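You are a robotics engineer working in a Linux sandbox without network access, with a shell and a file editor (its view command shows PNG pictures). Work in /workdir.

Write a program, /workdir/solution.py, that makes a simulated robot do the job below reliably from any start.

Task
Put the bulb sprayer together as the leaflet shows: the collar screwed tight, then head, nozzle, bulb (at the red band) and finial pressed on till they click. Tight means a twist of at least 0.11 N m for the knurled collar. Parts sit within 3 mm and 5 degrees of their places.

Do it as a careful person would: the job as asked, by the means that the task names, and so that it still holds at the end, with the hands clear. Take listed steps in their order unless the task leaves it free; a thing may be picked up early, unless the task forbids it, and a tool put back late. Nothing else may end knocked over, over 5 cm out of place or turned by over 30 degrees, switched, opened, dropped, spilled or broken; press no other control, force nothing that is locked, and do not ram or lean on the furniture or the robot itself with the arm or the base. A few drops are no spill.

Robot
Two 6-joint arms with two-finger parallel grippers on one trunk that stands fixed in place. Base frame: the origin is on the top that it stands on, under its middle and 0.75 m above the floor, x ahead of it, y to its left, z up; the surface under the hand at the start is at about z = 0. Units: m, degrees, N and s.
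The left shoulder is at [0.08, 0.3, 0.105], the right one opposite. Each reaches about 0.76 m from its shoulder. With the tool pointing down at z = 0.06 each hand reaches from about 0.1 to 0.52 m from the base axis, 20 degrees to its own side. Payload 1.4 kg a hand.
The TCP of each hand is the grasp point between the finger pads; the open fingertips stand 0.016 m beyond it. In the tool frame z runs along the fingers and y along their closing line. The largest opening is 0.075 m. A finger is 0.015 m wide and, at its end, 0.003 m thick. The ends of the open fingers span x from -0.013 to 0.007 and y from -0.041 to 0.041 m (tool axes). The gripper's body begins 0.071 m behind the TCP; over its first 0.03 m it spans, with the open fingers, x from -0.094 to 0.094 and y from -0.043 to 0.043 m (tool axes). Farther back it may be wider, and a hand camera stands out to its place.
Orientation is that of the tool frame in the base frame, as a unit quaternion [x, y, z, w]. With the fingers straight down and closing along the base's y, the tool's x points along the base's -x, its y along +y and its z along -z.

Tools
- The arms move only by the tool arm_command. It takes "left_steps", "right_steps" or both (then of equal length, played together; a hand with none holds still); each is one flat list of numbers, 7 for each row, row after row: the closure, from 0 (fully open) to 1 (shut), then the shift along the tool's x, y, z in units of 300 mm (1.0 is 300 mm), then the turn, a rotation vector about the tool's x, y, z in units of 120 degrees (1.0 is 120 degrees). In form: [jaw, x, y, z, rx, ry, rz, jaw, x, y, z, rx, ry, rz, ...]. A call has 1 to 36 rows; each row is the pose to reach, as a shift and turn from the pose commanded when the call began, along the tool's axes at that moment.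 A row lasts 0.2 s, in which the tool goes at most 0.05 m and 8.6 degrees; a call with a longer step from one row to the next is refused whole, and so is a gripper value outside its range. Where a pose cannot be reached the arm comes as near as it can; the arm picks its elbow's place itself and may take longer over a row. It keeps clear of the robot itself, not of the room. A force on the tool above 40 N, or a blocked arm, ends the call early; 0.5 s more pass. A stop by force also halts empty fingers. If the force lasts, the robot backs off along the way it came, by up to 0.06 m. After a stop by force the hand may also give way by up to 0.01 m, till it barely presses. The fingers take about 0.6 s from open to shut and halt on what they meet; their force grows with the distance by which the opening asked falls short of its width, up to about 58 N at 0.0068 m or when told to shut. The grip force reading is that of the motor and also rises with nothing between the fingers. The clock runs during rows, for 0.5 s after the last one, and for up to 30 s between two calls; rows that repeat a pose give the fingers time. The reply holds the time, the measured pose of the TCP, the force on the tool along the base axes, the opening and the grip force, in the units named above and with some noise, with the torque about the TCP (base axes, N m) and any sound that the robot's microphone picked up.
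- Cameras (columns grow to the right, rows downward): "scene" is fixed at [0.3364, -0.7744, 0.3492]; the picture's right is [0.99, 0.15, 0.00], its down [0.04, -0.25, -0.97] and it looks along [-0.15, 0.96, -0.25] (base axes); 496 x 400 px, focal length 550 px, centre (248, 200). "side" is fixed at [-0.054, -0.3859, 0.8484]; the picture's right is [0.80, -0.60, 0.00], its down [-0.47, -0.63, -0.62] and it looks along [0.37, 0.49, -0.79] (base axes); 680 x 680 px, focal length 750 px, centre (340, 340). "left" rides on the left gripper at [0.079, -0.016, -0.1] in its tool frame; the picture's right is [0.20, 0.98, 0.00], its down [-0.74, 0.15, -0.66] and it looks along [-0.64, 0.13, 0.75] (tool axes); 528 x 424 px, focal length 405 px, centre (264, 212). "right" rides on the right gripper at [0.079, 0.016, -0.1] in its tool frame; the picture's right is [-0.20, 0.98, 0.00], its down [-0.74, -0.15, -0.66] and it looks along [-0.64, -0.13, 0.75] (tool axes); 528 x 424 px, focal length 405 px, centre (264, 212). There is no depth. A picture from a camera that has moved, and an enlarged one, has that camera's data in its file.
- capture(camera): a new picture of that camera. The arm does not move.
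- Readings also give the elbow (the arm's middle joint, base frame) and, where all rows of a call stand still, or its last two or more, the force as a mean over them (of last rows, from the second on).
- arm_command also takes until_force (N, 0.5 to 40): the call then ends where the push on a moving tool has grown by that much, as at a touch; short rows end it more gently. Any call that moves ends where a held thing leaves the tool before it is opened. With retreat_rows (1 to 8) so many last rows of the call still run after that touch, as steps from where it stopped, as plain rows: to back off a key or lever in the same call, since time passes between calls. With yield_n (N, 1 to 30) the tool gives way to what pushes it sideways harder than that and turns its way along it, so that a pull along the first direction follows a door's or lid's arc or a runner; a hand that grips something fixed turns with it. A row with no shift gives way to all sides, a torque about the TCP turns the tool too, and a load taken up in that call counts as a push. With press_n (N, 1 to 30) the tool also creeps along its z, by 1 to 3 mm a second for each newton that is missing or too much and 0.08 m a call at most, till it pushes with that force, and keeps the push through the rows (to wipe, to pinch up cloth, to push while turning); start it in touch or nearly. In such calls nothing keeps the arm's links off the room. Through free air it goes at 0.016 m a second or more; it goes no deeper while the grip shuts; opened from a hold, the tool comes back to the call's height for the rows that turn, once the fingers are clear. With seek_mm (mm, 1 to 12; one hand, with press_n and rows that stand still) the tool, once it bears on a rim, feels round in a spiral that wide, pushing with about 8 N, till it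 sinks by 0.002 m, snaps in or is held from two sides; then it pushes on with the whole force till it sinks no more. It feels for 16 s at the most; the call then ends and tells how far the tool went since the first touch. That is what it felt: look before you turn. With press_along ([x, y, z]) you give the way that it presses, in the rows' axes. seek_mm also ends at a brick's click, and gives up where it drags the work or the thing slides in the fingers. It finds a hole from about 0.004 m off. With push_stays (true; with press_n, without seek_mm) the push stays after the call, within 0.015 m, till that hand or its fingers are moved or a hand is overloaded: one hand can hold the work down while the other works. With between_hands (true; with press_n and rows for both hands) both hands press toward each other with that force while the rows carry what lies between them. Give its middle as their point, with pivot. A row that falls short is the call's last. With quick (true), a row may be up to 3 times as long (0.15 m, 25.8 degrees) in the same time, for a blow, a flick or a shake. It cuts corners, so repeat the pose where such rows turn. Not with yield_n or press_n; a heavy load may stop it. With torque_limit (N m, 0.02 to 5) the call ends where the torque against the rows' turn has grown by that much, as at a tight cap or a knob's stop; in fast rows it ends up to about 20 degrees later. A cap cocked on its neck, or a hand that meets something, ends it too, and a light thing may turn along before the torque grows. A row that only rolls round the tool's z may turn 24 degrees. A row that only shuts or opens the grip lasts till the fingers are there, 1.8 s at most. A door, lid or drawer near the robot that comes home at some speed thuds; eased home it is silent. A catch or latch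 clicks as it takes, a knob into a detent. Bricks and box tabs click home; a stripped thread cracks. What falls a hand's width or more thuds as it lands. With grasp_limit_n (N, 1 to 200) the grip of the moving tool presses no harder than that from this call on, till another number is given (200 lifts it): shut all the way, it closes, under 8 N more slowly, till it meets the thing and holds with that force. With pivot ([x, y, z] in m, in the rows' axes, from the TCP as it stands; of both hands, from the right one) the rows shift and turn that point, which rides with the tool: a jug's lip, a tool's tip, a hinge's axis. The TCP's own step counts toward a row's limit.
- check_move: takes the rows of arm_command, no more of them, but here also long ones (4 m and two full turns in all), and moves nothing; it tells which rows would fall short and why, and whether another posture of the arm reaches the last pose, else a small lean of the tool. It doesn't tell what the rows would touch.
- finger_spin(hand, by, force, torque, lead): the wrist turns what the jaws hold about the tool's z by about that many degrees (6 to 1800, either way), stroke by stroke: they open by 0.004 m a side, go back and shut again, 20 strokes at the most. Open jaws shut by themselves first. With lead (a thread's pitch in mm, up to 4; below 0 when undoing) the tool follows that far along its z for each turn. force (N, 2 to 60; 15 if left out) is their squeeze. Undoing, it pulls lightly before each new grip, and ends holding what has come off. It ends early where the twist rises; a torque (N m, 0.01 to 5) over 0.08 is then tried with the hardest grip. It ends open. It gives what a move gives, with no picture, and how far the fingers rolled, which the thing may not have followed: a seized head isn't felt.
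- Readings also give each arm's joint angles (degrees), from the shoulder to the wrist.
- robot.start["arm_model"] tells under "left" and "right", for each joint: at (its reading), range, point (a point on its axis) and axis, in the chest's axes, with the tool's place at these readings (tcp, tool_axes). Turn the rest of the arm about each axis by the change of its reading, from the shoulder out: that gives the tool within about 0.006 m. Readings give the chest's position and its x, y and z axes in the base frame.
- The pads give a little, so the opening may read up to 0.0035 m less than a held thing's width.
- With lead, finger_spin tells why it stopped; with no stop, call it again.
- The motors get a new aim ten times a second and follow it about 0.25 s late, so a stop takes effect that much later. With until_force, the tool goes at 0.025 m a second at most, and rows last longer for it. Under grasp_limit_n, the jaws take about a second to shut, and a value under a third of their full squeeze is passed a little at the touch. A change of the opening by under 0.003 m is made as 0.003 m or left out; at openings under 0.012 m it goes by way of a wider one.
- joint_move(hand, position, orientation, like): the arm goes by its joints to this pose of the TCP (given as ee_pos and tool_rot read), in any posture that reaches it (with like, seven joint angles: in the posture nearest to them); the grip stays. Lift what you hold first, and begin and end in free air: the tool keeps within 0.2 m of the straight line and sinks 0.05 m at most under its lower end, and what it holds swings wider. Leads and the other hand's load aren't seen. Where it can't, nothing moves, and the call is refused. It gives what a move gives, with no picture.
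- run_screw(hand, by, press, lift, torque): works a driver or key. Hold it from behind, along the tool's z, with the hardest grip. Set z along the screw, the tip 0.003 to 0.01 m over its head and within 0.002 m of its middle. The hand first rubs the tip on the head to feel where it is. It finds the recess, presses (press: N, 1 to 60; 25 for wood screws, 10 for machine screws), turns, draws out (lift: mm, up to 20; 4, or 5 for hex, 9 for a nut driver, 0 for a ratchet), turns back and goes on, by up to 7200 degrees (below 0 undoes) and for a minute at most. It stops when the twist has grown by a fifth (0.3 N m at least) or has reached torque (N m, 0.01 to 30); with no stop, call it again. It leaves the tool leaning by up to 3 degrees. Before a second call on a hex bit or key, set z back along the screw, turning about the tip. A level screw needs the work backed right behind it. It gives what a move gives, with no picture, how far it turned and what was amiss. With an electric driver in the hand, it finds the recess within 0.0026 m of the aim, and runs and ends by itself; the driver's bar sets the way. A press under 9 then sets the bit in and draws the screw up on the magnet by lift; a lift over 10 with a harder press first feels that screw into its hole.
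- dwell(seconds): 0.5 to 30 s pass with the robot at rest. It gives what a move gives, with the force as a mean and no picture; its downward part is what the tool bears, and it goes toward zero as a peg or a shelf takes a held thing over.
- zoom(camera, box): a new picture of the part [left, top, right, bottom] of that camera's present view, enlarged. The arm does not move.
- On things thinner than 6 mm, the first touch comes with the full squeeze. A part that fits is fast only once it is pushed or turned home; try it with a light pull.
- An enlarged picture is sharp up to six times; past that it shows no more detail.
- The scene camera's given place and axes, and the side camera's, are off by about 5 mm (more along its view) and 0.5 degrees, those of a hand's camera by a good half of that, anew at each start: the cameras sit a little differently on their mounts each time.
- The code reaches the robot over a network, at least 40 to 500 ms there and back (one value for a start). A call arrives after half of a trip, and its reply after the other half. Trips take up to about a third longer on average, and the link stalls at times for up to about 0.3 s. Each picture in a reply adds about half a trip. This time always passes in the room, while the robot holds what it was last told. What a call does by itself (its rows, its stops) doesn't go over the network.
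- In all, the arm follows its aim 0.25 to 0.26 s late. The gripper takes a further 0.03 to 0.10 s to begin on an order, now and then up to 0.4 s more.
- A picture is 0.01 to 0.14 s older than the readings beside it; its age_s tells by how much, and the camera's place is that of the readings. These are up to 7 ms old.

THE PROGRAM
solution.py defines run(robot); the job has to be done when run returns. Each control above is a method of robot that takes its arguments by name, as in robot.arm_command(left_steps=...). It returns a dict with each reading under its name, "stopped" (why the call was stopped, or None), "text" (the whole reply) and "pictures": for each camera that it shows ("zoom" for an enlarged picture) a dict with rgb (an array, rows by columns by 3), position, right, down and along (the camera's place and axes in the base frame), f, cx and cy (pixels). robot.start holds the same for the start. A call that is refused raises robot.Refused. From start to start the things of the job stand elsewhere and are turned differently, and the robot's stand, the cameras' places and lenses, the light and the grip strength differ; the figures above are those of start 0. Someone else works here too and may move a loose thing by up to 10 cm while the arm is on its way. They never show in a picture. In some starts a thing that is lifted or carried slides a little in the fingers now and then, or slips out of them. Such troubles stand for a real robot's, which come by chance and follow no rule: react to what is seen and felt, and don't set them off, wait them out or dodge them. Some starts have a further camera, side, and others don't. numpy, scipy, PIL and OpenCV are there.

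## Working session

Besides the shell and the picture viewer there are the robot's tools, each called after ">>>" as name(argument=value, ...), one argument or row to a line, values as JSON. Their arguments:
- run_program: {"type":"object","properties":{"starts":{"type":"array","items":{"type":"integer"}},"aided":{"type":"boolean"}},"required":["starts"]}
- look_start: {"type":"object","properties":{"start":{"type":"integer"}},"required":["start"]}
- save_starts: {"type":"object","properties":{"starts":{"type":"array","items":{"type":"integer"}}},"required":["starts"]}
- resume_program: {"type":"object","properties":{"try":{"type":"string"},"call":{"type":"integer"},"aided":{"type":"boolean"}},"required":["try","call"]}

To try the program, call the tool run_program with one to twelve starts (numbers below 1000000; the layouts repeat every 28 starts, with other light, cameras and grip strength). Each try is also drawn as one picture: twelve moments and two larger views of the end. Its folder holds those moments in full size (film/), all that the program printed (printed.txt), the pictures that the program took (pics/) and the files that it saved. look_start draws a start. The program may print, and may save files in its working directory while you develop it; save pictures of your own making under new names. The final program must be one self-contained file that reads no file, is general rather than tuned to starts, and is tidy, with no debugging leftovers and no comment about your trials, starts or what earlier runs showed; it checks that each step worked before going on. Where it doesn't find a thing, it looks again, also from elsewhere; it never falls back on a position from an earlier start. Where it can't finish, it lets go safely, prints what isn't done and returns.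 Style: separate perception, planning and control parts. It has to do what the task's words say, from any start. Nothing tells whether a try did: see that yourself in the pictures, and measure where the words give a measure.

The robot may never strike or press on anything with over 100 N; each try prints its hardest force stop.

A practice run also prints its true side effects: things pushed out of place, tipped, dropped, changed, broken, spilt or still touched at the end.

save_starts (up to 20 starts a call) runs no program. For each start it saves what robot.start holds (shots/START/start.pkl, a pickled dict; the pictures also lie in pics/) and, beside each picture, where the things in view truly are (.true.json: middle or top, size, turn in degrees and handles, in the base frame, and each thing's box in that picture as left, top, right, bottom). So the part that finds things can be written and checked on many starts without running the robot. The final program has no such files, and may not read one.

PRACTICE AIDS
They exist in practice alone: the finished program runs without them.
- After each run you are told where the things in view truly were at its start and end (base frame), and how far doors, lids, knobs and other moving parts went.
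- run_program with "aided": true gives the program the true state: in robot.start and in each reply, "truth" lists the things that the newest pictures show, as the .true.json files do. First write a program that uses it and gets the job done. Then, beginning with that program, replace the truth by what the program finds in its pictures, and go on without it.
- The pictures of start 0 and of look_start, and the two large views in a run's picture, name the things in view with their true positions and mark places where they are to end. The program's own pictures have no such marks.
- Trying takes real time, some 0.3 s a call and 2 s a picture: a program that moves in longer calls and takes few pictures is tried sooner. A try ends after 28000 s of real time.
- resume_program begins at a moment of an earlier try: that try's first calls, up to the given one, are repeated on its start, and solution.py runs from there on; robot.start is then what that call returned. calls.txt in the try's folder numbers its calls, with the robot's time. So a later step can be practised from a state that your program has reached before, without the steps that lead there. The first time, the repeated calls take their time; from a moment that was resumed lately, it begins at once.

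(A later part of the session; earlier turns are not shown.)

View /workdir/runs/044_start211/film.png

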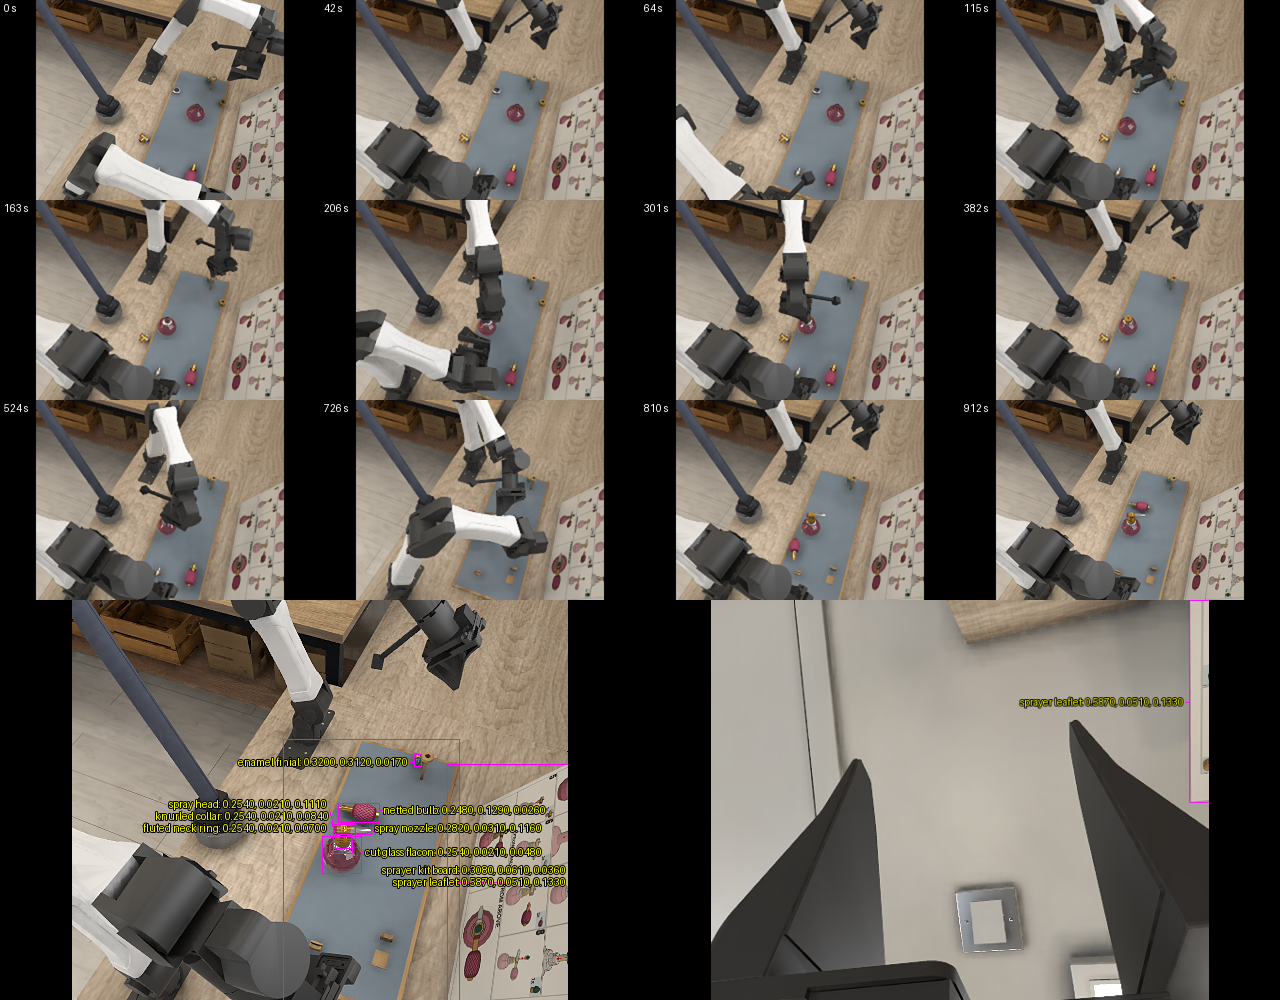

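```bash
cd /workdir && cat src/h_job.py
```

```text
# ======================================================================================
# The job
# ======================================================================================

# Where the flacon is stood for the work: between the arms, within easy reach of both.
STATION = np.array([0.24, 0.02])
COLLAR_HEIGHT, COLLAR_WIDTH = SEATS["collar"][2, 3] + 17 * MM, GRIPS["collar"][0].width
CORNERS = np.array(list(itertools.product((-1, 1), repeat=3)))
# Points spread over all of the table that is searched.
TABLE = np.stack(np.meshgrid(np.arange(0.02, 0.44, 0.03), np.arange(-0.33, 0.4, 0.03), [0.015]), -1).reshape(-1, 3)
TABLE = TABLE[cdist(TABLE[:, :2], [[0, 0], BASE["left"][:2], BASE["right"][:2]]).min(1) > 0.08]
# How near to its seat a part has to be held before it may be let go to drop there.
DROPS = {"ring": 5 * MM, "tube": 3 * MM, "collar": 14 * MM}
# The other parts are pressed till they click: the forces (N) that enter them and that press them home.
NUDGE, PUSHES = 8, (30, 33, 36)
# The rating at which a part counts as found, and how often a step is tried.
SURE, ATTEMPTS = 0.56, 6
# A plan or a fit that has no solution counts as a mishap too.
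MISHAPS = Failed, ValueError, LookupError, np.linalg.LinAlgError


class Job:
    """The steps of the assembly. Each raises Failed where what is seen, felt or heard shows that it did not work."""

    def __init__(self, robot):
        self.calibration, self.scene = Calibration(), Scene()
        self.rig = Rig(robot, self.calibration, self.scene)
        self.planner = Planner(self.scene, self.calibration, robot.start["pictures"])
        self.doubted, self.taken, self.widths, self.lookouts = set(), {}, {}, []
        self.station, self.askew, self.turned = None, np.eye(4), 0.0

    # ---- moving about

    def go(self, hand, goal, floor=0.0):
        """Takes a hand to a pose by a clear route, the other hand giving way if it has to."""
        route = self.planner.route(hand, goal, self.rig.gap(hand), floor)
        if route is None and self.scene.holder("flacon") != OTHER[hand] and self.park(OTHER[hand]):
            route = self.planner.route(hand, goal, self.rig.gap(hand), floor)
        if route is None:
            raise Failed(f"no clear route for the {hand} hand")
        self.travel(hand, route)

    def travel(self, hand, route):
        """Follows a route. A hand that is stopped on it goes back a little."""
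        stopped = self.rig.follow(hand, route)
        if stopped:
            reached = np.argmin(norm((route - self.rig.tool(hand)).reshape(-1, 16)))
            if reached:
                self.rig.follow(hand, route[:reached][::-1][:4])
            elif not self.rig.reply["stopped"]:
                self.sidestep(hand)
            raise Failed(f"the {hand} hand stopped on its way: {stopped}")

    def sidestep(self, hand):
        """Takes a hand that the robot's own guard holds up a little aside, as far from its arm's foot as it may go."""
        tool, room = self.rig.tool(hand), self.planner.room(hand)
        ways = np.array([way / norm(way) for way in itertools.product((-1, 0, 1), (-1, 0, 1), (0, 1)) if any(way)])
        for way in ways[np.argsort(-ways @ (tool[:3, 3] - BASE[hand]))]:
            line = line_between(tool, shifted(tool, way * 0.04), 0.01)
            clear = room.clearance([tool, *line], self.rig.gap(hand), self.scene.load(hand))
            if clear.min() > min(clear[0], 3 * MM) - 0.5 * MM and self.rig.admits(hand, line):
                self.rig.follow(hand, line, until_force=9)
                return

    def park(self, hand):
        """Takes a hand up and out of the way. Returns whether it moved."""
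        goal = self.planner.parking(hand)
        away = norm((goal - self.rig.tool(hand))[:3, 3]) > 0.03
        route = self.planner.route(hand, goal, self.rig.gap(hand)) if away else None
        if route is not None:
            self.travel(hand, route)
        return route is not None

    def open(self, hand, gap=FULL_GAP):
        """Opens a hand, first taking it where there is room for that."""
        if abs(self.rig.gap(hand) - gap) > 3 * MM:
            if self.planner.room(hand).clearance(self.rig.tool(hand), gap)[0] < 3 * MM:
                self.park(hand)
            self.rig.jaws(hand, gap)

    def admits(self, hand, tools, gap):
        """Opens a hand and tells whether the robot's own guard would let it go through some poses like that."""
        self.open(hand, gap)
        return self.rig.admits(hand, tools)

    # ---- looking

    def scan(self, hand, points, wanted, count):
        """Pictures of the wanted points from a few places, well above whatever may stand about."""
        for each in (hand, OTHER[hand]):
            self.park(each)
        self.open(hand)
        views = []
        for tool in self.planner.survey(hand, points, wanted, count, 0.11):
            route = self.planner.route(hand, tool, FULL_GAP, 0.1)
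            if route is not None:
                self.travel(hand, route)
                views.append(self.rig.look(hand))
        return views

    def survey(self):
        """Looks the whole table over, learns the arms' errors and finds the board and the parts."""
        scene, views = self.scene, []
        for hand in HANDS:
            wanted = ramp(TABLE[:, 1] * SIDE[hand], -0.16, -0.06) * (0.3 + ramp(TABLE[:, 0], 0.08, 0.14))
            own = self.scan(hand, TABLE, wanted, 8)
            for view in own:
                self.calibration.add(view)
            self.calibration.learn_mount(own)
            views += own
        if not self.calibration.solve():
            raise Failed("the board is not in sight")
        scene.board = self.calibration.board_pose()
        scene.poses.update({name: scene.board @ T for name, T in STOWED.items()})
        self.rig.update()
        for view in views:
            view.pose = self.calibration.camera(view.state)
            view.grippers[0] = self.calibration.tool(view.state), view.state.gap
        for name in ("flacon", "head", "collar", "finial", "ring"):
            self.locate(name, views)

    def locate(self, name, views=()):
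        """Finds a resting part. Till it is sure, it looks closer at the likeliest place, round the last known one,
        or everywhere."""
        scene, views = self.scene, list(views)
        last = scene.poses.get(name)
        hints = [last, scene.seat(name)] if last is not None and name in SEATS else []
        visited = []
        for _ in range(7):
            finder = Finder(views, scene.board)
            rating, T = finder.find(name, scene.members(name), scene.solids([name]), hints) if views else (0.0, None)
            fresh = T is not None and not any(norm(T[:2, 3] - place) < 0.02 for place in visited)
            if rating > (SURE if fresh else SURE - 0.1):
                scene.poses[name] = T
                self.doubted.discard(name)
                return
            if fresh and rating > 0.35:
                visited.append(T[:2, 3])
                points, count = apply(T, SHAPES[name].centre) + CORNERS * [0.025, 0.025, 0.005], 3
            elif last is not None and not views:
                points, count = TABLE[np.argsort(norm(TABLE[:, :2] - last[:2, 3]))[:50]], 4
            else:
                points, count = TABLE, 5
            free = [hand for hand in HANDS if hand not in scene.held]
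            for hand in free if len(points) == len(TABLE) else [max(free, key=lambda h: SIDE[h] * points[:, 1].mean())]:
                own_side = 0.01 + ramp(points[:, 1] * SIDE[hand], -0.16, -0.06)
                views += self.scan(hand, points, own_side / (0.3 + finder.shown(points)), count)
        raise Failed(f"the {name} can't be found")

    def around(self, name, room):
        """Points round a part, with some room."""
        T = self.scene.poses[name]
        hull = np.vstack([apply(T @ place, shape.hull[::4]) for shape, place in self.scene.members(name)])
        return (hull[:, None] + CORNERS * room).reshape(-1, 3)

    def recheck(self, name, hand, support=0.3):
        """Has a hand's camera confirm where a resting part is, by at least that share of its outline."""
        view = self.rig.look(hand, self.around(name, 8 * MM))
        view.slack = FIRM
        T = self.scene.poses[name]
        upright = abs(T[2, 2]) > 0.995
        known = information([4 * MM, 4 * MM, 0.6 * MM], [0.3, 0.3, 3] if upright else [2, 2, 10])
        body = Body(self.scene.members(name), T, known, 7 * MM)
        fit_bodies([view], [body], self.scene.solids([name]))
        if body.support < support or body.colour < 0.35:
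            raise Lost(name)
        self.scene.poses[name] = body.pose

    def measure(self, hand, name):
        """Looks with both cameras at a held part and at what it goes on. The part may have slid in the jaws."""
        scene, tool = self.scene, self.rig.tool(hand)
        part, base = scene.mating(hand, name)
        points = np.vstack([base.centre + CORNERS * 17 * MM, apply(part.pose, Z * 10 * MM) + CORNERS * 15 * MM])
        own, other = (self.rig.look(h, points) for h in (hand, OTHER[hand]))
        own.slack, read, other.pose = FIRM, other.pose, self.askew @ other.pose
        part, base = fit_pair([own, other], [part, base], scene.solids([name, "flacon"]), tool @ pose(Z * 9 * MM), tool @ self.taken[hand])
        for thing, body in (("flacon", base), (name, part)):
            if body.support < 0.28 or body.colour < 0.3:
                raise Lost(thing)
        self.askew = other.pose @ inverse(read)
        scene.held[hand] = name, inverse(tool) @ part.pose
        scene.poses.update({name: part.pose, "flacon": base.pose})
        if scene.holder("flacon"):
            scene.held[OTHER[hand]] = "flacon", inverse(self.rig.tool(OTHER[hand])) @ base.pose

    # ---- taking and laying down

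    def take(self, name, pick):
        """Grips a resting part, after a last look at it. The fingers' gap has to match its width."""
        hand, scene, rig = pick.hand, self.scene, self.rig
        self.park(OTHER[hand])
        way = Z if pick.from_above else -(scene.poses[name] @ pick.grasp)[:3, 2]
        before = shifted(scene.skewed(name, pick.skew) @ pick.grasp, way * STANDOFF)
        cramped = self.planner.room(hand).clearance(before, FULL_GAP)[0] < 8 * MM
        if cramped or not self.admits(hand, [before, shifted(before, -way * 0.01)], FULL_GAP):
            self.open(hand, pick.width + 2 * JAW_ROOM)
        self.go(hand, before)
        self.recheck(name, hand)
        scene.poses[name] = scene.skewed(name, pick.skew)
        tool = scene.poses[name] @ pick.grasp
        rig.closure[hand] = 1 - (pick.width + 2 * JAW_ROOM) / FULL_GAP
        rig.straight(hand, shifted(tool, way * 0.025))
        rig.straight(hand, shifted(tool, way * 5 * MM), until_force=9)
        for higher in (0, 1.3 * MM, 2.6 * MM):
            rig.steer(hand, shifted(tool, way * higher), tool[:3, 3], way, 1.1 * MM, 0.9 * MM, 5)
            rig.jaws(hand, 0)
            spare = rig.gap(hand) - pick.width
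            if abs(spare) < 4.5 * MM:
                break
            rig.jaws(hand, max(pick.width, rig.gap(hand)) + 2 * JAW_ROOM)
            if spare < 0 or higher > 2 * MM or name not in STOWED:
                raise Lost(name)
        in_hand = inverse(rig.tool(hand)) @ scene.poses[name]
        across = inverse(pick.grasp)[1, :3]
        in_hand = twisted(in_hand, np.r_[0, 0, 0, np.cross(in_hand[:3, :3] @ across, Y)], apply(in_hand, pick.grasp[:3, 3]))
        self.taken[hand], self.widths[hand] = shifted(in_hand, -Y * apply(in_hand, pick.grasp[:3, 3])[1]), rig.gap(hand)
        scene.held[hand] = name, self.taken[hand]
        rig.update()

    def release(self, hand):
        self.rig.jaws(hand, self.rig.gap(hand) + 2 * JAW_ROOM)
        if self.scene.held.pop(hand, [None])[0] == "flacon":
            self.scene.stand_flacon()

    def lay(self, hand, goal):
        """Sets what a hand holds down at a pose, and lets go."""
        name, in_hand = self.scene.held[hand]
        tool = goal @ inverse(in_hand)
        self.go(hand, shifted(tool, Z * 6 * MM))
        self.rig.straight(hand, shifted(tool, -Z * 1.5 * MM), until_force=8)
        self.release(hand)
        self.scene.poses[name] = shifted(goal, (self.scene.poses[name] - goal)[:3, 3] * [1, 1, 0])

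    def choose(self, name):
        """The best grasp on a part that the robot's own guard allows, or None."""
        for pick in itertools.islice(self.planner.picks(name), 120):
            self.park(OTHER[pick.hand])
            tool = self.scene.skewed(name, pick.skew) @ pick.grasp
            descent = shifted(np.array([tool] * 3), np.outer([STANDOFF, STANDOFF / 2, -2 * MM], Z))
            if self.admits(pick.hand, descent, pick.width + 2 * JAW_ROOM):
                return pick
        return None

    def shove(self, name):
        """Pushes a part that can't be taken where it lies to a freer place, and finds it again."""
        scene, rig = self.scene, self.rig
        for hand, first, shift in itertools.islice(self.planner.shoves(name), 0 if name in STOWED else 120):
            self.park(OTHER[hand])
            if self.admits(hand, shifted(np.array([first] * 4), [Z * STANDOFF, 0 * Z, shift / 2, shift]), SHOVE_GAP):
                break
        else:
            raise Failed(f"no way to take the {name}")
        self.go(hand, shifted(first, Z * STANDOFF))
        before = apply(scene.poses[name], SHAPES[name].centre)
        self.recheck(name, hand, support=0.15)
        first = shifted(first, apply(scene.poses[name], SHAPES[name].centre) - before)
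        rig.straight(hand, shifted(first, Z * 5 * MM), until_force=9)
        rig.steer(hand, first, first[:3, 3], Z, 1.5 * MM, 1.5 * MM, 3)
        rig.straight(hand, shifted(first, shift), step=5 * MM, until_force=9)
        scene.poses[name] = shifted(scene.poses[name], (rig.tool(hand) - first)[:3, 3] * [1, 1, 0])
        self.doubted.add(name)
        self.locate(name)

    def fetch(self, name):
        """Takes a part so that it can be put on, shifting it or laying it down anew on the way if need be. Returns
        the hand."""
        for _ in range(5):
            pick, axis = self.choose(name), self.scene.poses[name][:3, 2]
            if pick is None:
                self.shove(name)
                continue
            self.take(name, pick)
            if name == "tube" and axis[2] > 0.9:
                tool = self.rig.tool(pick.hand)
                self.travel(pick.hand, line_between(tool, shifted(tool, axis * (TRAVEL[name] + HOVER))))
            if pick.lay is None:
                return pick.hand
            self.lay(pick.hand, pick.lay)
        raise Failed(f"the {name} does not come to lie as needed")

    def place_flacon(self):
        """Stands the flacon where both hands can work on it."""
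        scene, planner = self.scene, self.planner
        F = scene.poses["flacon"]
        if self.station is not None and norm(F[:2, 3] - self.station) < 0.04:
            return
        for hand in list(scene.held):
            self.lay(hand, planner.laying(hand))
        spots = planner.free_spots("flacon", STATION, 2, 0.02)
        if norm(spots[0][:2] - F[:2, 3]) > 0.03:
            pick = planner.move("flacon", [(3 * k, pose(spot, F[:3, :3])) for k, spot in enumerate(spots)])
            self.take("flacon", pick)
            self.lay(pick.hand, pick.lay)
        self.station = scene.poses["flacon"][:2, 3].copy()

    # ---- putting parts on

    def present(self, hand, name):
        """Brings a held part before its seat, with the other hand watching it or holding the sprayer against it."""
        other, planner = OTHER[hand], self.planner
        if name in BRACES:
            seated, pick = planner.bracing(hand, name)
            on_flacon = inverse(self.scene.poses["flacon"]) @ seated
            self.take("flacon", pick)
            seated = self.scene.poses["flacon"] @ on_flacon
        else:
            seated, self.lookouts = planner.watching(hand, name)
        self.go(hand, shifted(seated, self.scene.seat(name)[:3, 2] * (TRAVEL[name] + HOVER)))
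        self.askew = np.eye(4)
        if name not in BRACES and not self.watch(other):
            raise Failed(f"the {other} hand has no view of the {name}'s seat")

    def watch(self, hand):
        """Takes a hand to the best lookout that is left and unlike those it has had. Returns whether there was one."""
        self.open(hand)
        while self.lookouts:
            tool = self.lookouts.pop(0)
            route = self.planner.route(hand, tool, FULL_GAP)
            if route is not None:
                self.travel(hand, route)
                self.lookouts, self.askew = [T for T in self.lookouts if norm((T - tool)[:3, 3]) > 0.05], np.eye(4)
                return True
        return False

    def line_up(self, hand, name, short):
        """Steers a held part, by what both cameras see, till it is in line with its seat and `short` of it."""
        scene = self.scene
        for _ in range(4):
            seat = scene.seat(name)
            if scene.slant(name) > 14:
                raise Failed(f"the {name} has swung in the jaws")
            self.rig.steer(hand, scene.aimed(hand, name, short), apply(seat, Z * short), seat[:3, 2], 0.5 * MM, 2.5 * MM)
            self.measure(hand, name)
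            if norm(scene.short_of_seat(name)[:2]) < 0.7 * MM and scene.slant(name) < 2:
                return

    def slide(self, hand, name, way):
        """Moves a held part toward its seat (or, below 0, away from it), till it has gone that far or meets
        something."""
        goal = shifted(self.rig.tool(hand), -self.scene.seat(name)[:3, 2] * way)
        self.rig.straight(hand, goal, step=5 * MM, until_force=8)

    def drops_home(self, hand, name):
        """Whether a part is held so near to its seat that it may be let go."""
        self.measure(hand, name)
        off = self.scene.short_of_seat(name)
        return off[2] < DROPS[name] and norm(off[:2]) < 3 * MM

    def clicks_home(self, hand, name, force, clicks):
        """Presses a part on, and returns whether it clicked or is in as far as the hardest push takes it.
        One that goes on from above is only nudged till it has entered, as it would swing in the jaws."""
        scene, rig = self.scene, self.rig
        for _ in range(2):
            if rig.clicks > clicks:
                break
            self.measure(hand, name)
            off = scene.short_of_seat(name)
            entered = off[2] < TRAVEL[name] / 2
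            if norm(off[:2]) > (2.5 * MM if entered else 1.2 * MM):
                break
            most = force if entered or name in BRACES else NUDGE
            reached = rig.push(hand, -scene.seat(name)[:3, 2], scene.poses[name][:3, 3], most, scene.holder("flacon"))
            if most > NUDGE:
                return rig.clicks > clicks or off[2] < 2.5 * MM and reached > PUSHES[-1] - 1
        return rig.clicks > clicks

    def put_on(self, hand, name):
        """Guides a part that is before its seat on to it, and lets go."""
        scene, clicks, short = self.scene, self.rig.clicks, TRAVEL[name] + 2.5 * MM
        for force in PUSHES:
            self.measure(hand, name)
            self.line_up(hand, name, short)
            self.slide(hand, name, scene.short_of_seat(name)[2] + 0.5 * MM)
            if self.drops_home(hand, name) if name in DROPS else self.clicks_home(hand, name, force, clicks):
                self.release(hand)
                if scene.holder("flacon"):
                    self.release(OTHER[hand])
                scene.mount(name)
                return
            short = min(scene.short_of_seat(name)[2] + 3 * MM, TRAVEL[name] + 2.5 * MM)
            if name not in BRACES:
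                self.watch(OTHER[hand])
        raise Failed(f"the {name} does not go on")

    def fit(self, name):
        """Fetches a part and puts it on, unless it has dropped on to its seat already."""
        if name in DROPS and not self.scene.holder(name) and norm(self.scene.short_of_seat(name)) < DROPS[name]:
            return self.scene.mount(name)
        self.place_flacon()
        if name in BRACES and not self.scene.holder(name):
            self.face_front()
        hand = self.scene.holder(name) or self.fetch(name)
        self.present(hand, name)
        self.put_on(hand, name)

    # ---- turning

    def grip_collar(self, hand, tools):
        """Grips the collar at the first of some upright poses about its axis. Returns them as the hand now stands."""
        rig, opening = self.rig, COLLAR_WIDTH + 2 * JAW_ROOM
        self.park(OTHER[hand])
        there = (norm((tools[0] - rig.tool(hand))[:3, 3]) < 0.012 and rig.tool(hand)[2, 2] < -0.99
                 and abs(rig.gap(hand) - opening) < 5 * MM)
        if not there or "head" in self.scene.fitted:
            self.open(hand)
            self.go(hand, shifted(tools[0], Z * 0.03))
            before = self.scene.poses["flacon"].copy()
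            self.recheck("flacon", hand)
            tools = shifted(tools, (self.scene.poses["flacon"] - before)[:3, 3] * [1, 1, 0])
            rig.closure[hand] = 1 - opening / FULL_GAP
            rig.straight(hand, shifted(tools[0], Z * 4 * MM), until_force=9)
        else:
            self.travel(hand, self.planner.swivel(hand, shifted(tools[0], Z * 4 * MM)))
        rig.steer(hand, tools[0], tools[0, :3, 3], Z, 1 * MM, 2.5 * MM, 3)
        rig.jaws(hand, 0)
        if abs(rig.gap(hand) - COLLAR_WIDTH) > 4.5 * MM:
            self.release(hand)
            raise Lost("flacon")
        return shifted(tools, (rig.tool(hand) - tools[0])[:3, 3] * [0.5, 0.5, 1])

    def tighten(self, name):
        """Screws the collar down stroke by stroke, bearing on it so that the mat holds the flacon.
        It is tight when, near the thread's end, the torque stops the hand twice running."""
        rig, planner, stops = self.rig, self.planner, 0
        yaws = np.arange(360, -360, -7.5)
        hand = max(HANDS, key=lambda h: len(planner.stroke(h, COLLAR_HEIGHT, COLLAR_WIDTH, yaws))
                   - 50 * norm((rig.tool(h) - self.scene.poses["flacon"])[:3, 3]))
        for _ in range(10):
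            tools = self.grip_collar(hand, planner.stroke(hand, COLLAR_HEIGHT, COLLAR_WIDTH, yaws)[:34])
            roll = rig.states[hand].q[5]
            try:
                stopped = rig.screw(hand, tools[:8] if stops else tools, 24, 0.2)
            finally:
                self.turned += abs(rig.states[hand].q[5] - roll)
                self.release(hand)
            stops = stops + 1 if stopped and self.turned > 500 else 0
            if stops >= 2 or stops and self.turned > 1000:
                return
        raise Failed(f"the {name} does not come tight")

    def face_front(self):
        """Turns the sprayer by its collar till the head's red end faces the robot."""
        for _ in range(4):
            F = self.scene.poses["flacon"]
            wanted, yaw = turn_to_front(F), FRONT - turn_to_front(F)
            if abs(wanted) < FRONT_TOLERANCE:
                return
            options = []
            for hand, across in itertools.product(HANDS, (0, 180)):
                tools = self.planner.stroke(hand, COLLAR_HEIGHT, COLLAR_WIDTH, yaw + across + np.linspace(0, wanted, 2 + int(abs(wanted) / 8)))
                if len(tools) > 1 and abs(tools[0, :3, 0] @ F[:3, 0]) > 0.9999:
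                    options.append((len(tools), hand, tools))
            if not options:
                raise Failed("no hand can turn the sprayer")
            _, hand, tools = max(options, key=lambda option: option[0])
            tools = self.grip_collar(hand, tools)
            standing = pose(self.scene.poses["flacon"][:3, 3], F[:3, :3])
            self.scene.held[hand] = "flacon", inverse(self.rig.tool(hand)) @ standing
            self.widths[hand] = self.rig.gap(hand)
            self.travel(hand, tools)
            self.release(hand)

    # ---- mishaps

    def regroup(self, keep):
        """Brings the hands and what is known back into order after a mishap. A part that is held well may be kept."""
        scene, rig = self.scene, self.rig
        for hand in sorted(scene.held, key=lambda h: scene.held[h][0] == "flacon"):
            name = scene.held[hand][0]
            rig.stay(hand, 2)
            if abs(rig.gap(hand) - self.widths[hand]) > 2.5 * MM:
                self.doubted.add(name)
            if rig.gap(hand) < 2 * MM or name == "flacon" and scene.poses[name][2, 3] < BOARD_TOP + 5 * MM:
                self.release(hand)
            elif name != "flacon":
                off = scene.short_of_seat(name)
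                if norm(off[:2]) < 6 * MM and off[2] < TRAVEL[name] + 4 * MM:
                    self.slide(hand, name, off[2] - TRAVEL[name] - HOVER)
        for hand, (name, _) in list(scene.held.items()):
            if not keep or name in self.doubted or name == "flacon":
                self.lay(hand, self.planner.laying(hand))
        for name in sorted(self.doubted & set(scene.poses), key=lambda name: name != "flacon"):
            self.locate(name)

    def persist(self, step, *arguments):
        """Does a step, and tries it anew after each mishap."""
        for attempt in range(ATTEMPTS):
            try:
                if attempt:
                    self.regroup(keep=attempt % 2)
                return step(*arguments)
            except MISHAPS as failure:
                print(f"Mishap: {failure}.")
                if isinstance(failure, Lost):
                    self.doubted.add(failure.name)
        raise Failed("it failed too often")

    def withdraw(self):
        """Lays down what is still held and takes both hands clear."""
        self.doubted.clear()
        parks = [functools.partial(self.park, hand) for hand in HANDS]
        for step in [functools.partial(self.regroup, False)] * 2 + parks * 2:
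            try:
                step()
            except MISHAPS as failure:
                print(f"Mishap while withdrawing: {failure}.")


STEPS = [("finding the parts", Job.survey),
         ("the ring", Job.fit, "ring"),
         ("the dip tube", Job.fit, "tube"),
         ("the collar", Job.fit, "collar"),
         ("tightening the collar", Job.tighten, "collar"),
         ("the head", Job.fit, "head"),
         ("the nozzle", Job.fit, "nozzle"),
         ("the bulb", Job.fit, "bulb"),
         ("the finial", Job.fit, "finial")]


def run(robot):
    job = Job(robot)
    for done, (_, step, *arguments) in enumerate(STEPS):
        try:
            job.persist(step, job, *arguments)
        except Failed:
            print("Not done: " + ", ".join(title for title, *_ in STEPS[done:]) + ".")
            break
    else:
        print("The sprayer is together.")
    job.withdraw()
```

```bash
cd /workdir && grep -n "can't be put on" src/*.py; sed -n '/def seatings/,$p' src/f_plan.py | head -5; sed -n '/^class Planner/,$p' src/f_plan.py
```

```text
src/f_plan.py:468:            raise Failed(f"the {name} can't be put on as it is held")
    def seatings(self, hand, name):
        """The tool poses in which a hand can have the part that it holds on its seat, and their costs."""
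        seat, in_hand = self.scene.seat(name), self.scene.held[hand][1]
        tools = seat @ pose(0 * Z, turn(Z, np.arange(0, 360, 10 if name in BRACES else 5))) @ inverse(in_hand)
        costs = self.costs(Room(self.scene, hand), tools, self.scene.hands[hand][1], seat[:3, 2] * (TRAVEL[name] + HOVER))
class Planner:
    """Chooses grasps, viewpoints and routes. It works with true poses and moves nothing."""

    def __init__(self, scene, calibration, lenses):
        self.scene, self.calibration, self.lenses = scene, calibration, lenses
        self.random = np.random.default_rng(1)
        self._grasps = {}

    def margin(self, hand, tools):
        return joint_margin(self.calibration.rough_joints(hand, tools))

    def room(self, hand, **options):
        return Room(self.scene, hand, self.scene.hands[OTHER[hand]], **options)

    def _alone(self, hand, **options):
        """An arm's room when the other one is parked."""
        return Room(self.scene, hand, (self.parking(OTHER[hand]), FULL_GAP), **options)

    # ---- routes

    def _within_reach(self, hand, tools):
        """The poses, bent where need be to keep off the joints' stops."""
        read = self.calibration.rough_joints(hand, tools)
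        joints = solve_joints(hand, tools) - read + np.clip(read, JOINT_LOW + 3, JOINT_HIGH - 3)
        return forward(hand, np.nan_to_num(joints))

    @staticmethod
    def _sweep(hand, a, b):
        """Joint angles from a (left out) to b, a row's length apart."""
        rough = forward(hand, np.linspace(a, b, 9))
        shifts = norm(np.diff(rough[:, :3, 3], axis=0))
        turns = Rotation.from_matrix(inverse(rough[:-1, :3, :3]) @ rough[1:, :3, :3]).magnitude()
        return np.linspace(a, b, int(8 * max(shifts.max() / 0.025, np.degrees(turns.max()) / 7)) + 2)[1:]

    def _search(self, hand, starts, goals, free_part):
        """Grows a tree of joint angles from each end till the two meet. Returns the corners of the way, or None."""
        trees = [[[q] for q in starts], [[q] for q in goals]]

        def grow(tree, target):
            way = min(tree, key=lambda way: norm((way[-1] - target) * [1, 1, 0.8, 0.5, 0.4, 0.25]))
            line = self._sweep(hand, way[-1], target)
            count = free_part(line)
            if count:
                tree.append(way + [line[count - 1]])
            return count == len(line)

        for k in range(160):
            tree, other = trees[k % 2], trees[1 - k % 2]
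            target = tree[self.random.integers(len(tree))][-1] + self.random.normal(size=6) * [25, 20, 20, 30, 30, 40]
            grow(tree, np.clip(target, np.maximum(JOINT_LOW, [-100, -90, 30, -90, 0, -120]) + 8, JOINT_HIGH - 8))
            if grow(other, tree[-1][-1]):
                corners = trees[0][-1] + trees[1][-1][-2::-1]
                short = [0]
                while short[-1] < len(corners) - 1:
                    lines = ((j, self._sweep(hand, corners[short[-1]], corners[j])) for j in range(len(corners) - 1, short[-1] + 1, -1))
                    short.append(next((j for j, line in lines if free_part(line) == len(line)), short[-1] + 1))
                return [corners[j] for j in short]
        return None

    def route(self, hand, goal, gap, floor=0.0, margin=0.012):
        """Tool poses that lead clear of everything from where a hand is to a goal; None if there is no such way."""
        room, load, start = self.room(hand, floor=floor), self.scene.load(hand), self.scene.hands[hand][0]
        ends = room.clearance([start, goal], gap, load)
        if ends[1] < min(0, ends[0]) or self.margin(hand, goal) < 0:
            return None

        def exits(T, clear):
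            found, back = [T[None]], -T[:3, 2]
            for shift in (0.03 * Z, 0.06 * Z, 0.11 * Z, 0.035 * back, 0.07 * back, -0.05 * X):
                line = line_between(T, shifted(T, shift), 0.015)
                if np.isfinite(solve_joints(hand, line)).all():
                    line = self._within_reach(hand, line)
                    if room.clearance(line, gap, load).min() > min(clear, 3 * MM) - 0.5 * MM:
                        found.append(np.vstack([T[None], line]))
            return [(solve_joints(hand, line[-1]), line) for line in found]

        def free_part(joints):
            tools = forward(hand, joints)
            wanted = [c - 0.5 * MM + 0.3 * norm(tools[:, :3, 3] - T[:3, 3]) for c, T in zip(ends, (start, goal))]
            return np.argmin(np.r_[room.clearance(tools, gap, load) > np.minimum(np.minimum(*wanted), margin), False])

        outs, ins = exits(start, ends[0]), exits(goal, ends[1])
        pairs = sorted(itertools.product(outs, ins), key=lambda pair: len(pair[0][1]) + len(pair[1][1]))
        direct = ([a, b] for (a, _), (b, _) in pairs if free_part(line := self._sweep(hand, a, b)) == len(line))
        corners = next(direct, None) or self._search(hand, [q for q, _ in outs], [q for q, _ in ins], free_part)
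        if corners is None:
            return None
        out, back = (next(line for q, line in side if q is corner) for side, corner in ((outs, corners[0]), (ins, corners[-1])))
        legs = [out[1:]] + [forward(hand, self._sweep(hand, a, b)) for a, b in zip(corners, corners[1:])]
        return np.vstack([np.vstack([leg, leg[-1:]]) for leg in legs] + [back[-2::-1]])

    @staticmethod
    def parking(hand):
        return forward(hand, np.array([-5, -25, 105, 55, 90, 0.0]))

    # ---- viewpoints

    def _lookouts(self, hand, targets, distances, elevations):
        """Random tool poses within reach from which a hand's camera has each target in its picture."""
        draw = functools.partial(self.random.uniform, size=len(targets))
        R = turn(Z, draw(0, 360)) @ turn(Y, 90 + draw(*elevations)) @ turn(Z, draw(0, 360))
        cameras = pose(targets - R[:, :, 2] * draw(*distances)[:, None], R @ turn(X, draw(-16, 8)) @ turn(Y, draw(-20, 20)))
        tools = cameras @ inverse(self.calibration.mount[hand])
        return tools[self.margin(hand, tools) > 8]

    def eye(self, hand, tool, **traits):
        eye = Eye(self.lenses[hand], tool @ self.calibration.mount[hand])
        vars(eye).update(traits)
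        return self.scene.block(eye, hand, tool)

    def shown(self, hand, tool, points, solids=()):
        """Which points a hand's camera would show."""
        eye = self.eye(hand, tool)
        seen = eye.shows(eye.project(points), 12)
        seen[seen] = ~hidden(eye, points[seen], solids)
        return seen

    def survey(self, hand, points, wanted, count, floor):
        """Viewpoints from which a hand sees most of the points; `wanted` weighs them and shrinks for those seen."""
        targets = points[self.random.choice(len(points), 4000, p=wanted / wanted.sum())]
        for distances, elevations in (((0.2, 0.34), (45, 90)), ((0.24, 0.45), (25, 90))):
            tools = self._lookouts(hand, targets, distances, elevations)
            if len(tools):
                tools = tools[self._alone(hand, floor=floor).clearance(tools, FULL_GAP) > 0.025][:120]
            if len(tools) >= 8 * count:
                break
        if len(tools) < count:
            return []
        cameras = tools @ self.calibration.mount[hand]
        nearness = ramp(cdist(cameras[:, :3, 3], points), 0.55, 0.3)
        worth = np.array([self.shown(hand, tool, points) for tool in tools]) * nearness
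        chosen = []
        for _ in range(count):
            best = np.argmax(worth @ wanted)
            chosen.append(tools[best])
            wanted *= 1 - 0.7 * worth[best]
            worth[best] = 0
        ordered = [self.scene.hands[hand][0]]
        while chosen:
            swings = [np.abs(solve_joints(hand, T) - solve_joints(hand, ordered[-1])).max() for T in chosen]
            ordered.append(chosen.pop(np.argmin(swings)))
        return ordered[1:]

    def viewpoints(self, hand, point, rate, others, count):
        """Tool poses, clear of the poses that the other hand will take, from which a hand's camera has a
        point in its picture. They are the best by `rate` (of the view's direction) and by nearness."""
        tools = self._lookouts(hand, np.tile(point, (6000, 1)), (0.15, 0.36), (10, 55))
        tools = tools[solve_joints(hand, tools)[:, 0] < 68]
        rays = point - (tools @ self.calibration.mount[hand])[:, :3, 3]
        swing = np.abs(solve_joints(hand, tools) - solve_joints(hand, self.scene.hands[hand][0])).max(1)
        tools = tools[np.argsort(-rate(unit(rays)) * (1 - 0.6 * norm(rays) - swing / 1500))]
        rooms, found = [Room(self.scene, hand, other) for other in others], []
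        for first in range(0, len(tools), 150):
            some = tools[first:first + 150]
            for room in rooms:
                some = some[room.clearance(some, FULL_GAP) > 0.022] if len(some) else some
            found += list(some)
            if len(found) >= count:
                break
        return found[:count]

    def watching(self, hand, name):
        """A seating for a held part, and poses from which the other hand's camera best helps to line it up."""
        seat, gap, options, tried = self.scene.seat(name), self.scene.hands[hand][1] + 2 * JAW_ROOM, [], []
        for seated, cost in zip(*self.seatings(hand, name)):
            if len(options) == 3 or options and cost > min(option[0] for option in options):
                break
            if any(angle_between(seated[:3, 1], T[:3, 1]) < 35 for T in tried):
                continue
            tried.append(seated)
            near, hover = (shifted(seated, seat[:3, 2] * (TRAVEL[name] + way)) for way in (2 * MM, HOVER))
            ahead = self.imagining(hand, near)
            ahead.scene.put(OTHER[hand], self.parking(OTHER[hand]), FULL_GAP)
            bodies, own = ahead.scene.mating(hand, name), ahead.eye(hand, near, slack=FIRM)
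            ray = unit(bodies[0].centre - own.pose[:3, 3])
            tools = self.viewpoints(OTHER[hand], bodies[0].centre, lambda rays: ramp(norm(np.cross(rays, ray)), -0.1, 0.6),
                                    [(hover, gap), (seated, gap)], 40)
            doubts = np.array([doubt([own, ahead.eye(OTHER[hand], tool, berth=3 * MM)], bodies, seat[:3, 2]) for tool in tools])
            if tools:
                options.append((cost + doubts.min() / (0.1 * MM), seated, [tools[k] for k in np.argsort(doubts)[:12]]))
        if not options:
            raise Failed(f"the {OTHER[hand]} hand has no view of the {name}'s seat")
        return min(options, key=lambda option: option[0])[1:]

    def imagining(self, hand, tool, gap=None):
        """A planner for the scene with a hand, and what it holds, at another pose and perhaps opened otherwise."""
        other, scene = copy.copy(self), copy.copy(self.scene)
        other.scene, scene.hands, scene.poses = scene, dict(scene.hands), dict(scene.poses)
        scene.put(hand, tool, gap or scene.hands[hand][1])
        return other

    # ---- grasps

    def grasps(self, name):
        key = name, len(self.scene.members(name))
        if key not in self._grasps:
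            self._grasps[key] = Grasps(GRIPS[name], self.scene.members(name))
        return self._grasps[key]

    def costs(self, room, tools, widths, way, use=True, shut=True):
        """What it costs a hand to come to each tool pose from `way` off it, or to leave it so; infinite where it
        can't."""
        costs = np.full(len(tools), np.inf)
        rows = np.flatnonzero(np.broadcast_to(use, len(tools)))
        stops = np.array([shifted(tools, way * share)[rows] for share in (0, 0.5, 1)])
        margins = self.margin(room.hand, stops.reshape(-1, 4, 4)).reshape(3, -1).min(0) if len(rows) else np.zeros(0)
        for width in np.unique(widths):
            pick = (margins > 3) & (np.broadcast_to(widths, len(tools))[rows] == width)
            clear = np.full(len(rows), room.NEAR)
            for stop, least in zip(stops, (0, 1 * MM, 3 * MM)):
                if pick.any():
                    clear[pick] = np.minimum(clear[pick], room.clearance(stop[pick], width + 2 * JAW_ROOM) - least)
                    pick &= clear > 0
            if shut and pick.any():
                pick[pick] = room.clearance(stops[0][pick], width) > 0.2 * MM
            costs[rows[pick]] = (2 * ramp(clear[pick], 2.5 * MM, 0) + ramp(clear[pick], 15 * MM, 0)
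                                 + 2 * ramp(margins[pick], 15, 3) ** 2)
        return costs

    def _at_rest(self, hand, name, T, use=True):
        """Cost of each way to take a resting part, or to lay it down so."""
        grasps = self.grasps(name)
        tools = T @ grasps.tools
        level, steep = np.abs(tools[:, 2, 1]), -tools[:, 2, 2]
        in_stand = name == "tube" and T[2, 2] > 0.9
        way = T[:3, 2] * (TRAVEL[name] + HOVER) if in_stand else Z * STANDOFF
        use = use & (level < max(0.3, 0.14 + level[steep > 0.6].min(initial=1))) & (steep > 0.55)
        return self.costs(self._alone(hand, skip=[name]), tools, grasps.width, way, use) + 4 * level + 1 - steep

    def _on_seat(self, hand, name):
        """Cost of putting a part on with each way to hold it."""
        grasps, seat = self.grasps(name), self.scene.seat(name)
        room, way = Room(self.scene, hand, skip=[name]), seat[:3, 2] * (TRAVEL[name] + HOVER)
        yaws = range(0, 180, 15) if name == "head" else [0]
        seated = [seat @ pose(0 * Z, turn(Z, yaw)) @ grasps.tools for yaw in yaws]
        costs = [self.costs(room, tools, grasps.width, way, grasps.final) for tools in seated]
        return grasps.by_kind(np.min(costs, axis=0))

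    def seatings(self, hand, name):
        """The tool poses in which a hand can have the part that it holds on its seat, and their costs."""
        seat, in_hand = self.scene.seat(name), self.scene.held[hand][1]
        tools = seat @ pose(0 * Z, turn(Z, np.arange(0, 360, 10 if name in BRACES else 5))) @ inverse(in_hand)
        costs = self.costs(Room(self.scene, hand), tools, self.scene.hands[hand][1], seat[:3, 2] * (TRAVEL[name] + HOVER))
        costs += np.nan_to_num(np.abs(solve_joints(hand, tools)[:, 5])) / 200
        if name == "head":
            costs += 0.8 * (turn_to_front(tools @ in_hand) ** 2 > FRONT_TOLERANCE ** 2)
        if np.isinf(costs.min()):
            raise Failed(f"the {name} can't be put on as it is held")
        order = np.argsort(costs)[:np.isfinite(costs).sum()]
        return tools[order], costs[order]

    def bracing(self, hand, name):
        """A seating for a part that goes in from the side, and a grasp for the other hand that takes the push and
        sees the seat."""
        other, (frame, grip), scene = OTHER[hand], BRACES[name], self.scene
        if ("brace", name) not in self._grasps:
            newest = [(shape, inverse(frame) @ T) for shape, T in scene.members("flacon")[-2:]]
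            self._grasps["brace", name] = Grasps([grip], newest)
        grasps, way = self._grasps["brace", name], scene.seat(name)[:3, 2]
        tools = scene.poses["flacon"] @ frame @ grasps.tools
        alone = self.costs(Room(scene, other, skip=[name]), tools, grasps.width, -tools[:, :3, 2] * STANDOFF, tools[:, 2, 2] < -0.2, False) + grasps.cost
        rows = np.argsort(alone)[:min(np.isfinite(alone).sum(), 500)]
        gap, pairs = scene.hands[hand][1] + 2 * JAW_ROOM, []
        for seated, cost in zip(*self.seatings(hand, name)):
            clear = np.min([Room(Scene(), other, (shifted(seated, way * short), gap)).clearance(tools[rows], grip.width)
                            for short in (-3 * MM, TRAVEL[name] + HOVER)], axis=0) if len(rows) else np.zeros(0)
            total = cost + alone[rows] + 4 * ramp(clear, 15 * MM, 0) + 2 * (np.abs(tools[rows, :3, 2] @ way)) ** 2
            pairs += [(total[k], seated, rows[k]) for k in np.argsort(total)[:30:4] if clear[k] > 3 * MM]
        best = (np.inf, None, None)
        for total, seated, k in sorted(pairs, key=lambda pair: pair[0])[:30]:
            ahead = self.imagining(hand, shifted(seated, way * (TRAVEL[name] + 2 * MM)))
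            ahead.scene.put(other, tools[k], grip.width)
            eyes = [ahead.eye(hand, ahead.scene.hands[hand][0], slack=FIRM), ahead.eye(other, tools[k])]
            best = min(best, (total + doubt(eyes, ahead.scene.mating(hand, name), way) / (0.1 * MM), seated, k), key=lambda option: option[0])
        if best[1] is None:
            raise Failed(f"no way to hold the sprayer against the {name}")
        return best[1], Pick(other, frame @ grasps.tools[best[2]], grip.width, from_above=False)

    def stroke(self, hand, height, width, yaws):
        """The longest run of upright tool poses about the flacon's axis, through some of these yaws, that a hand
        can follow."""
        T = self.scene.poses["flacon"]
        tools = pose(apply(T, Z * height), turn(Z, yaws) @ DOWN)
        clear = Room(self.scene, hand, skip=["flacon"]).clearance(tools, width + 2 * JAW_ROOM)
        fine = (self.margin(hand, tools) > 6) & (clear > 5 * MM)
        fine[1:] &= np.abs(np.diff(solve_joints(hand, tools)[:, 5])) < 30
        runs = [list(run) for good, run in itertools.groupby(range(len(tools)), lambda k: fine[k]) if good]
        return tools[max(runs, key=len, default=[])]

    def swivel(self, hand, goal):
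        """Poses that turn an upright hand on the spot to a goal, the way round that its wrist can go."""
        start = self.scene.hands[hand][0]
        swing = solve_joints(hand, goal) - solve_joints(hand, start)
        yaw = SIDE[hand] * (swing[5] - swing[0])
        steps = np.linspace(yaw, 0, 2 + int(abs(yaw) / 7.5))
        return pose(goal[:3, 3], turn(Z, -steps) @ goal[:3, :3])

    def free_spots(self, name, wish, count, needed):
        """Places on the mat for a part, near a wished-for one and clear of other things by about `needed`."""
        grid = np.stack(np.meshgrid(np.arange(-0.08, 0.041, 0.01), np.arange(-0.22, 0.221, 0.01), [0]), -1)
        spots = apply(self.scene.board, grid.reshape(-1, 3))
        things = np.vstack([apply(T, shape.hull) for shape, T in self.scene.solids([name])] + [apply(self.scene.board, p) for p in FIXTURES])
        free = (cdist(spots[:, :2], things[:, :2]) - 0.3 * things[:, 2]).min(1) - SHAPES[name].radius * 0.7
        cost, found = norm(spots[:, :2] - wish[:2]) + 2 * np.maximum(needed - free, 0) + (free < 0), []
        for _ in range(count):
            found.append(spots[np.argmin(cost)])
            cost += norm(spots - found[-1]) < 0.06
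        return found

    def move(self, name, goals, hands=HANDS):
        """The best grasp with which one hand can shift a part to one of the goals."""
        grasps, best = self.grasps(name), (np.inf, None)
        for hand in hands:
            takes = self._at_rest(hand, name, self.scene.poses[name]) + grasps.cost
            for extra, goal in goals:
                costs = takes + extra + self._at_rest(hand, name, goal, np.isfinite(takes))
                k = np.argmin(costs)
                if costs[k] < best[0]:
                    best = costs[k], Pick(hand, grasps.tools[k], grasps.width[k], goal)
        if best[1] is None:
            raise Failed(f"no way to move the {name}")
        return best[1]

    def laying(self, hand):
        """A pose in which a hand can let go of what it holds: on the mat, or as little above it as the fingers
        allow."""
        (name, in_hand), gap = self.scene.held[hand], self.scene.hands[hand][1]
        tilt, spins = REST_TILTS[name][0], (0, 180) if name == "head" else range(0, 360, 20)
        spots = self.free_spots(name, np.array([0.24, 0.1 * SIDE[hand]]), 2, 0.03)
        ways = [(tilt, yaw, spin) for yaw in (range(0, 360, 20) if tilt else [0]) for spin in spins]
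        ways += [(other, yaw, spin) for other in REST_TILTS[name][1:] for yaw in range(0, 360, 40) for spin in spins]
        poses = np.array([resting(name, spot, *way) for spot in spots for way in ways])
        tools = poses @ inverse(in_hand)
        lowest = (tools[:, 2, :3] @ gripper_points(round(gap + 2 * JAW_ROOM, 3), 0.04).T).min(1) + tools[:, 2, 3]
        lifts = np.maximum(BOARD_TOP + 0.3 * MM - lowest, 0)
        costs = self.costs(self._alone(hand), shifted(tools, np.outer(lifts, Z)), gap, Z * STANDOFF, (tools[:, 2, 2] < -0.1) & (lifts < 0.015))
        if np.isinf(costs.min()):
            raise Failed(f"no place to lay the {name} down")
        unusual = np.array([way[0] != tilt for way in ways] * len(spots))
        best = np.argmin(costs + 4 * np.abs(tools[:, 2, 1]) + tools[:, 2, 2] + unusual + lifts / (3 * MM))
        return shifted(poses[best], Z * lifts[best])

    def picks(self, name):
        """Grasps with which to take a part, the best first and each unlike those before it. A grasp either puts the
        part on too, or is the first of a few that lay it down anew. Where there is no room to take it square on, it
        is taken askew."""
        grasps, rests = self.grasps(name), []
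        ahead = {hand: self._on_seat(hand, name) + grasps.cost for hand in HANDS}
        lays, regrasps = dict.fromkeys(HANDS, np.full(len(grasps.kind), -1)), 0
        for skew in (0, 20, -20, 35, -35, 50, -50):
            takes = {hand: self._at_rest(hand, name, self.scene.skewed(name, skew)) for hand in HANDS}
            while min(costs.min() for costs in takes.values()) < np.inf:
                hand = min(HANDS, key=lambda h: (takes[h] + ahead[h]).min())
                k = np.argmin(takes[hand] + ahead[hand])
                cost = takes[hand][k] + ahead[hand][k]
                if regrasps < 3 and cost > REGRASP_COST * (regrasps + 2):
                    rests, regrasps = rests or self._rests(name), regrasps + 1
                    onward = np.array([min((costs[h] + ahead[h]).min() for h in HANDS) for _, costs in rests])
                    onward += REGRASP_COST
                    for h in HANDS:
                        laying = np.array([grasps.by_kind(costs[h]) for _, costs in rests])
                        table = laying + onward[:, None] + grasps.cost
                        lays[h] = np.where(table.min(0) < ahead[h], table.argmin(0), lays[h])
                        ahead[h] = np.minimum(table.min(0), ahead[h])
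                    continue
                if cost == np.inf:
                    break
                pick = Pick(hand, grasps.tools[k], grasps.width[k], skew=skew)
                if lays[hand][k] >= 0:
                    rest, costs = rests[lays[hand][k]]
                    laid = np.argmin(np.where(grasps.kind == grasps.kind[k], costs[hand], np.inf))
                    pick.lay = rest @ grasps.tools[laid] @ inverse(pick.grasp)
                yield pick
                takes[hand][norm(grasps.tools[:, :3, :3].reshape(-1, 9) - pick.grasp[:3, :3].ravel()) < 0.15] = np.inf

    def _rests(self, name):
        """Poses in which a part could be laid on the mat, each with the cost of the ways to hold it there."""
        spots = [spot for side in (1, -1) for spot in self.free_spots(name, np.array([0.24, 0.1 * side]), 1, 0.03)]
        tilt = REST_TILTS[name][0]
        poses = [resting(name, spot, tilt, yaw) for spot in spots for yaw in (range(0, 360, 30) if tilt else [0])]
        if name in ("ring", "collar"):
            poses += [resting(name, spot, 90, yaw) for spot in spots for yaw in range(0, 360, 45)]
        return [(T, {hand: self._at_rest(hand, name, T) for hand in HANDS}) for T in poses]

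    def shoves(self, name):
        """Strokes with which nearly shut fingertips can push a part over its top to where it is easier to take,
        the best first. Each is a hand, its first pose and the shift."""
        T, shape, found = self.scene.poses[name], SHAPES[name], []
        hull, middle, width = apply(T, shape.hull), apply(T, shape.centre), SHOVE_GAP - 2 * JAW_ROOM
        R = Rotation.from_quat(self.random.normal(size=(24000, 4))).as_matrix()
        R = R[R[:, 2, 2] < -0.55]
        for hand, way in itertools.product(HANDS, turn(Z, np.arange(0, 360, 30)) @ self.scene.board[:3, 0]):
            room = self._alone(hand, skip=[name])
            if room.ground(hull + way * SHOVE).min() < room.ground(hull).min() - 2 * MM:
                continue
            behind = middle + way * (((hull - middle) @ way).min() - 0.013)
            firsts = pose(behind - R[:, :, 2] * (FINGER_TIP - 2 * MM), R)
            costs = self.costs(self._alone(hand), firsts, width, Z * STANDOFF, shut=False)
            costs += self.costs(room, shifted(firsts, way * (SHOVE + 8 * MM)), width, -way * SHOVE, np.isfinite(costs), False)
            if np.isfinite(costs).any():
                from_feet = min(norm((middle + way * SHOVE - foot)[:2]) for foot in BASE.values())
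                taking = min(self._at_rest(h, name, shifted(T, way * SHOVE)).min() for h in HANDS)
                costs += taking + 6 * ramp(from_feet, 0.12, 0.06)
                found += [(costs[k], hand, firsts[k], way) for k in np.argsort(costs)[:40] if np.isfinite(costs[k])]
        for _, hand, first, way in sorted(found, key=lambda option: option[0]):
            above = shifted(first, Z * STANDOFF)
            if self.imagining(hand, above, SHOVE_GAP).shown(hand, above, hull).mean() > 0.7:
                yield hand, first, way * (SHOVE + 8 * MM)
```

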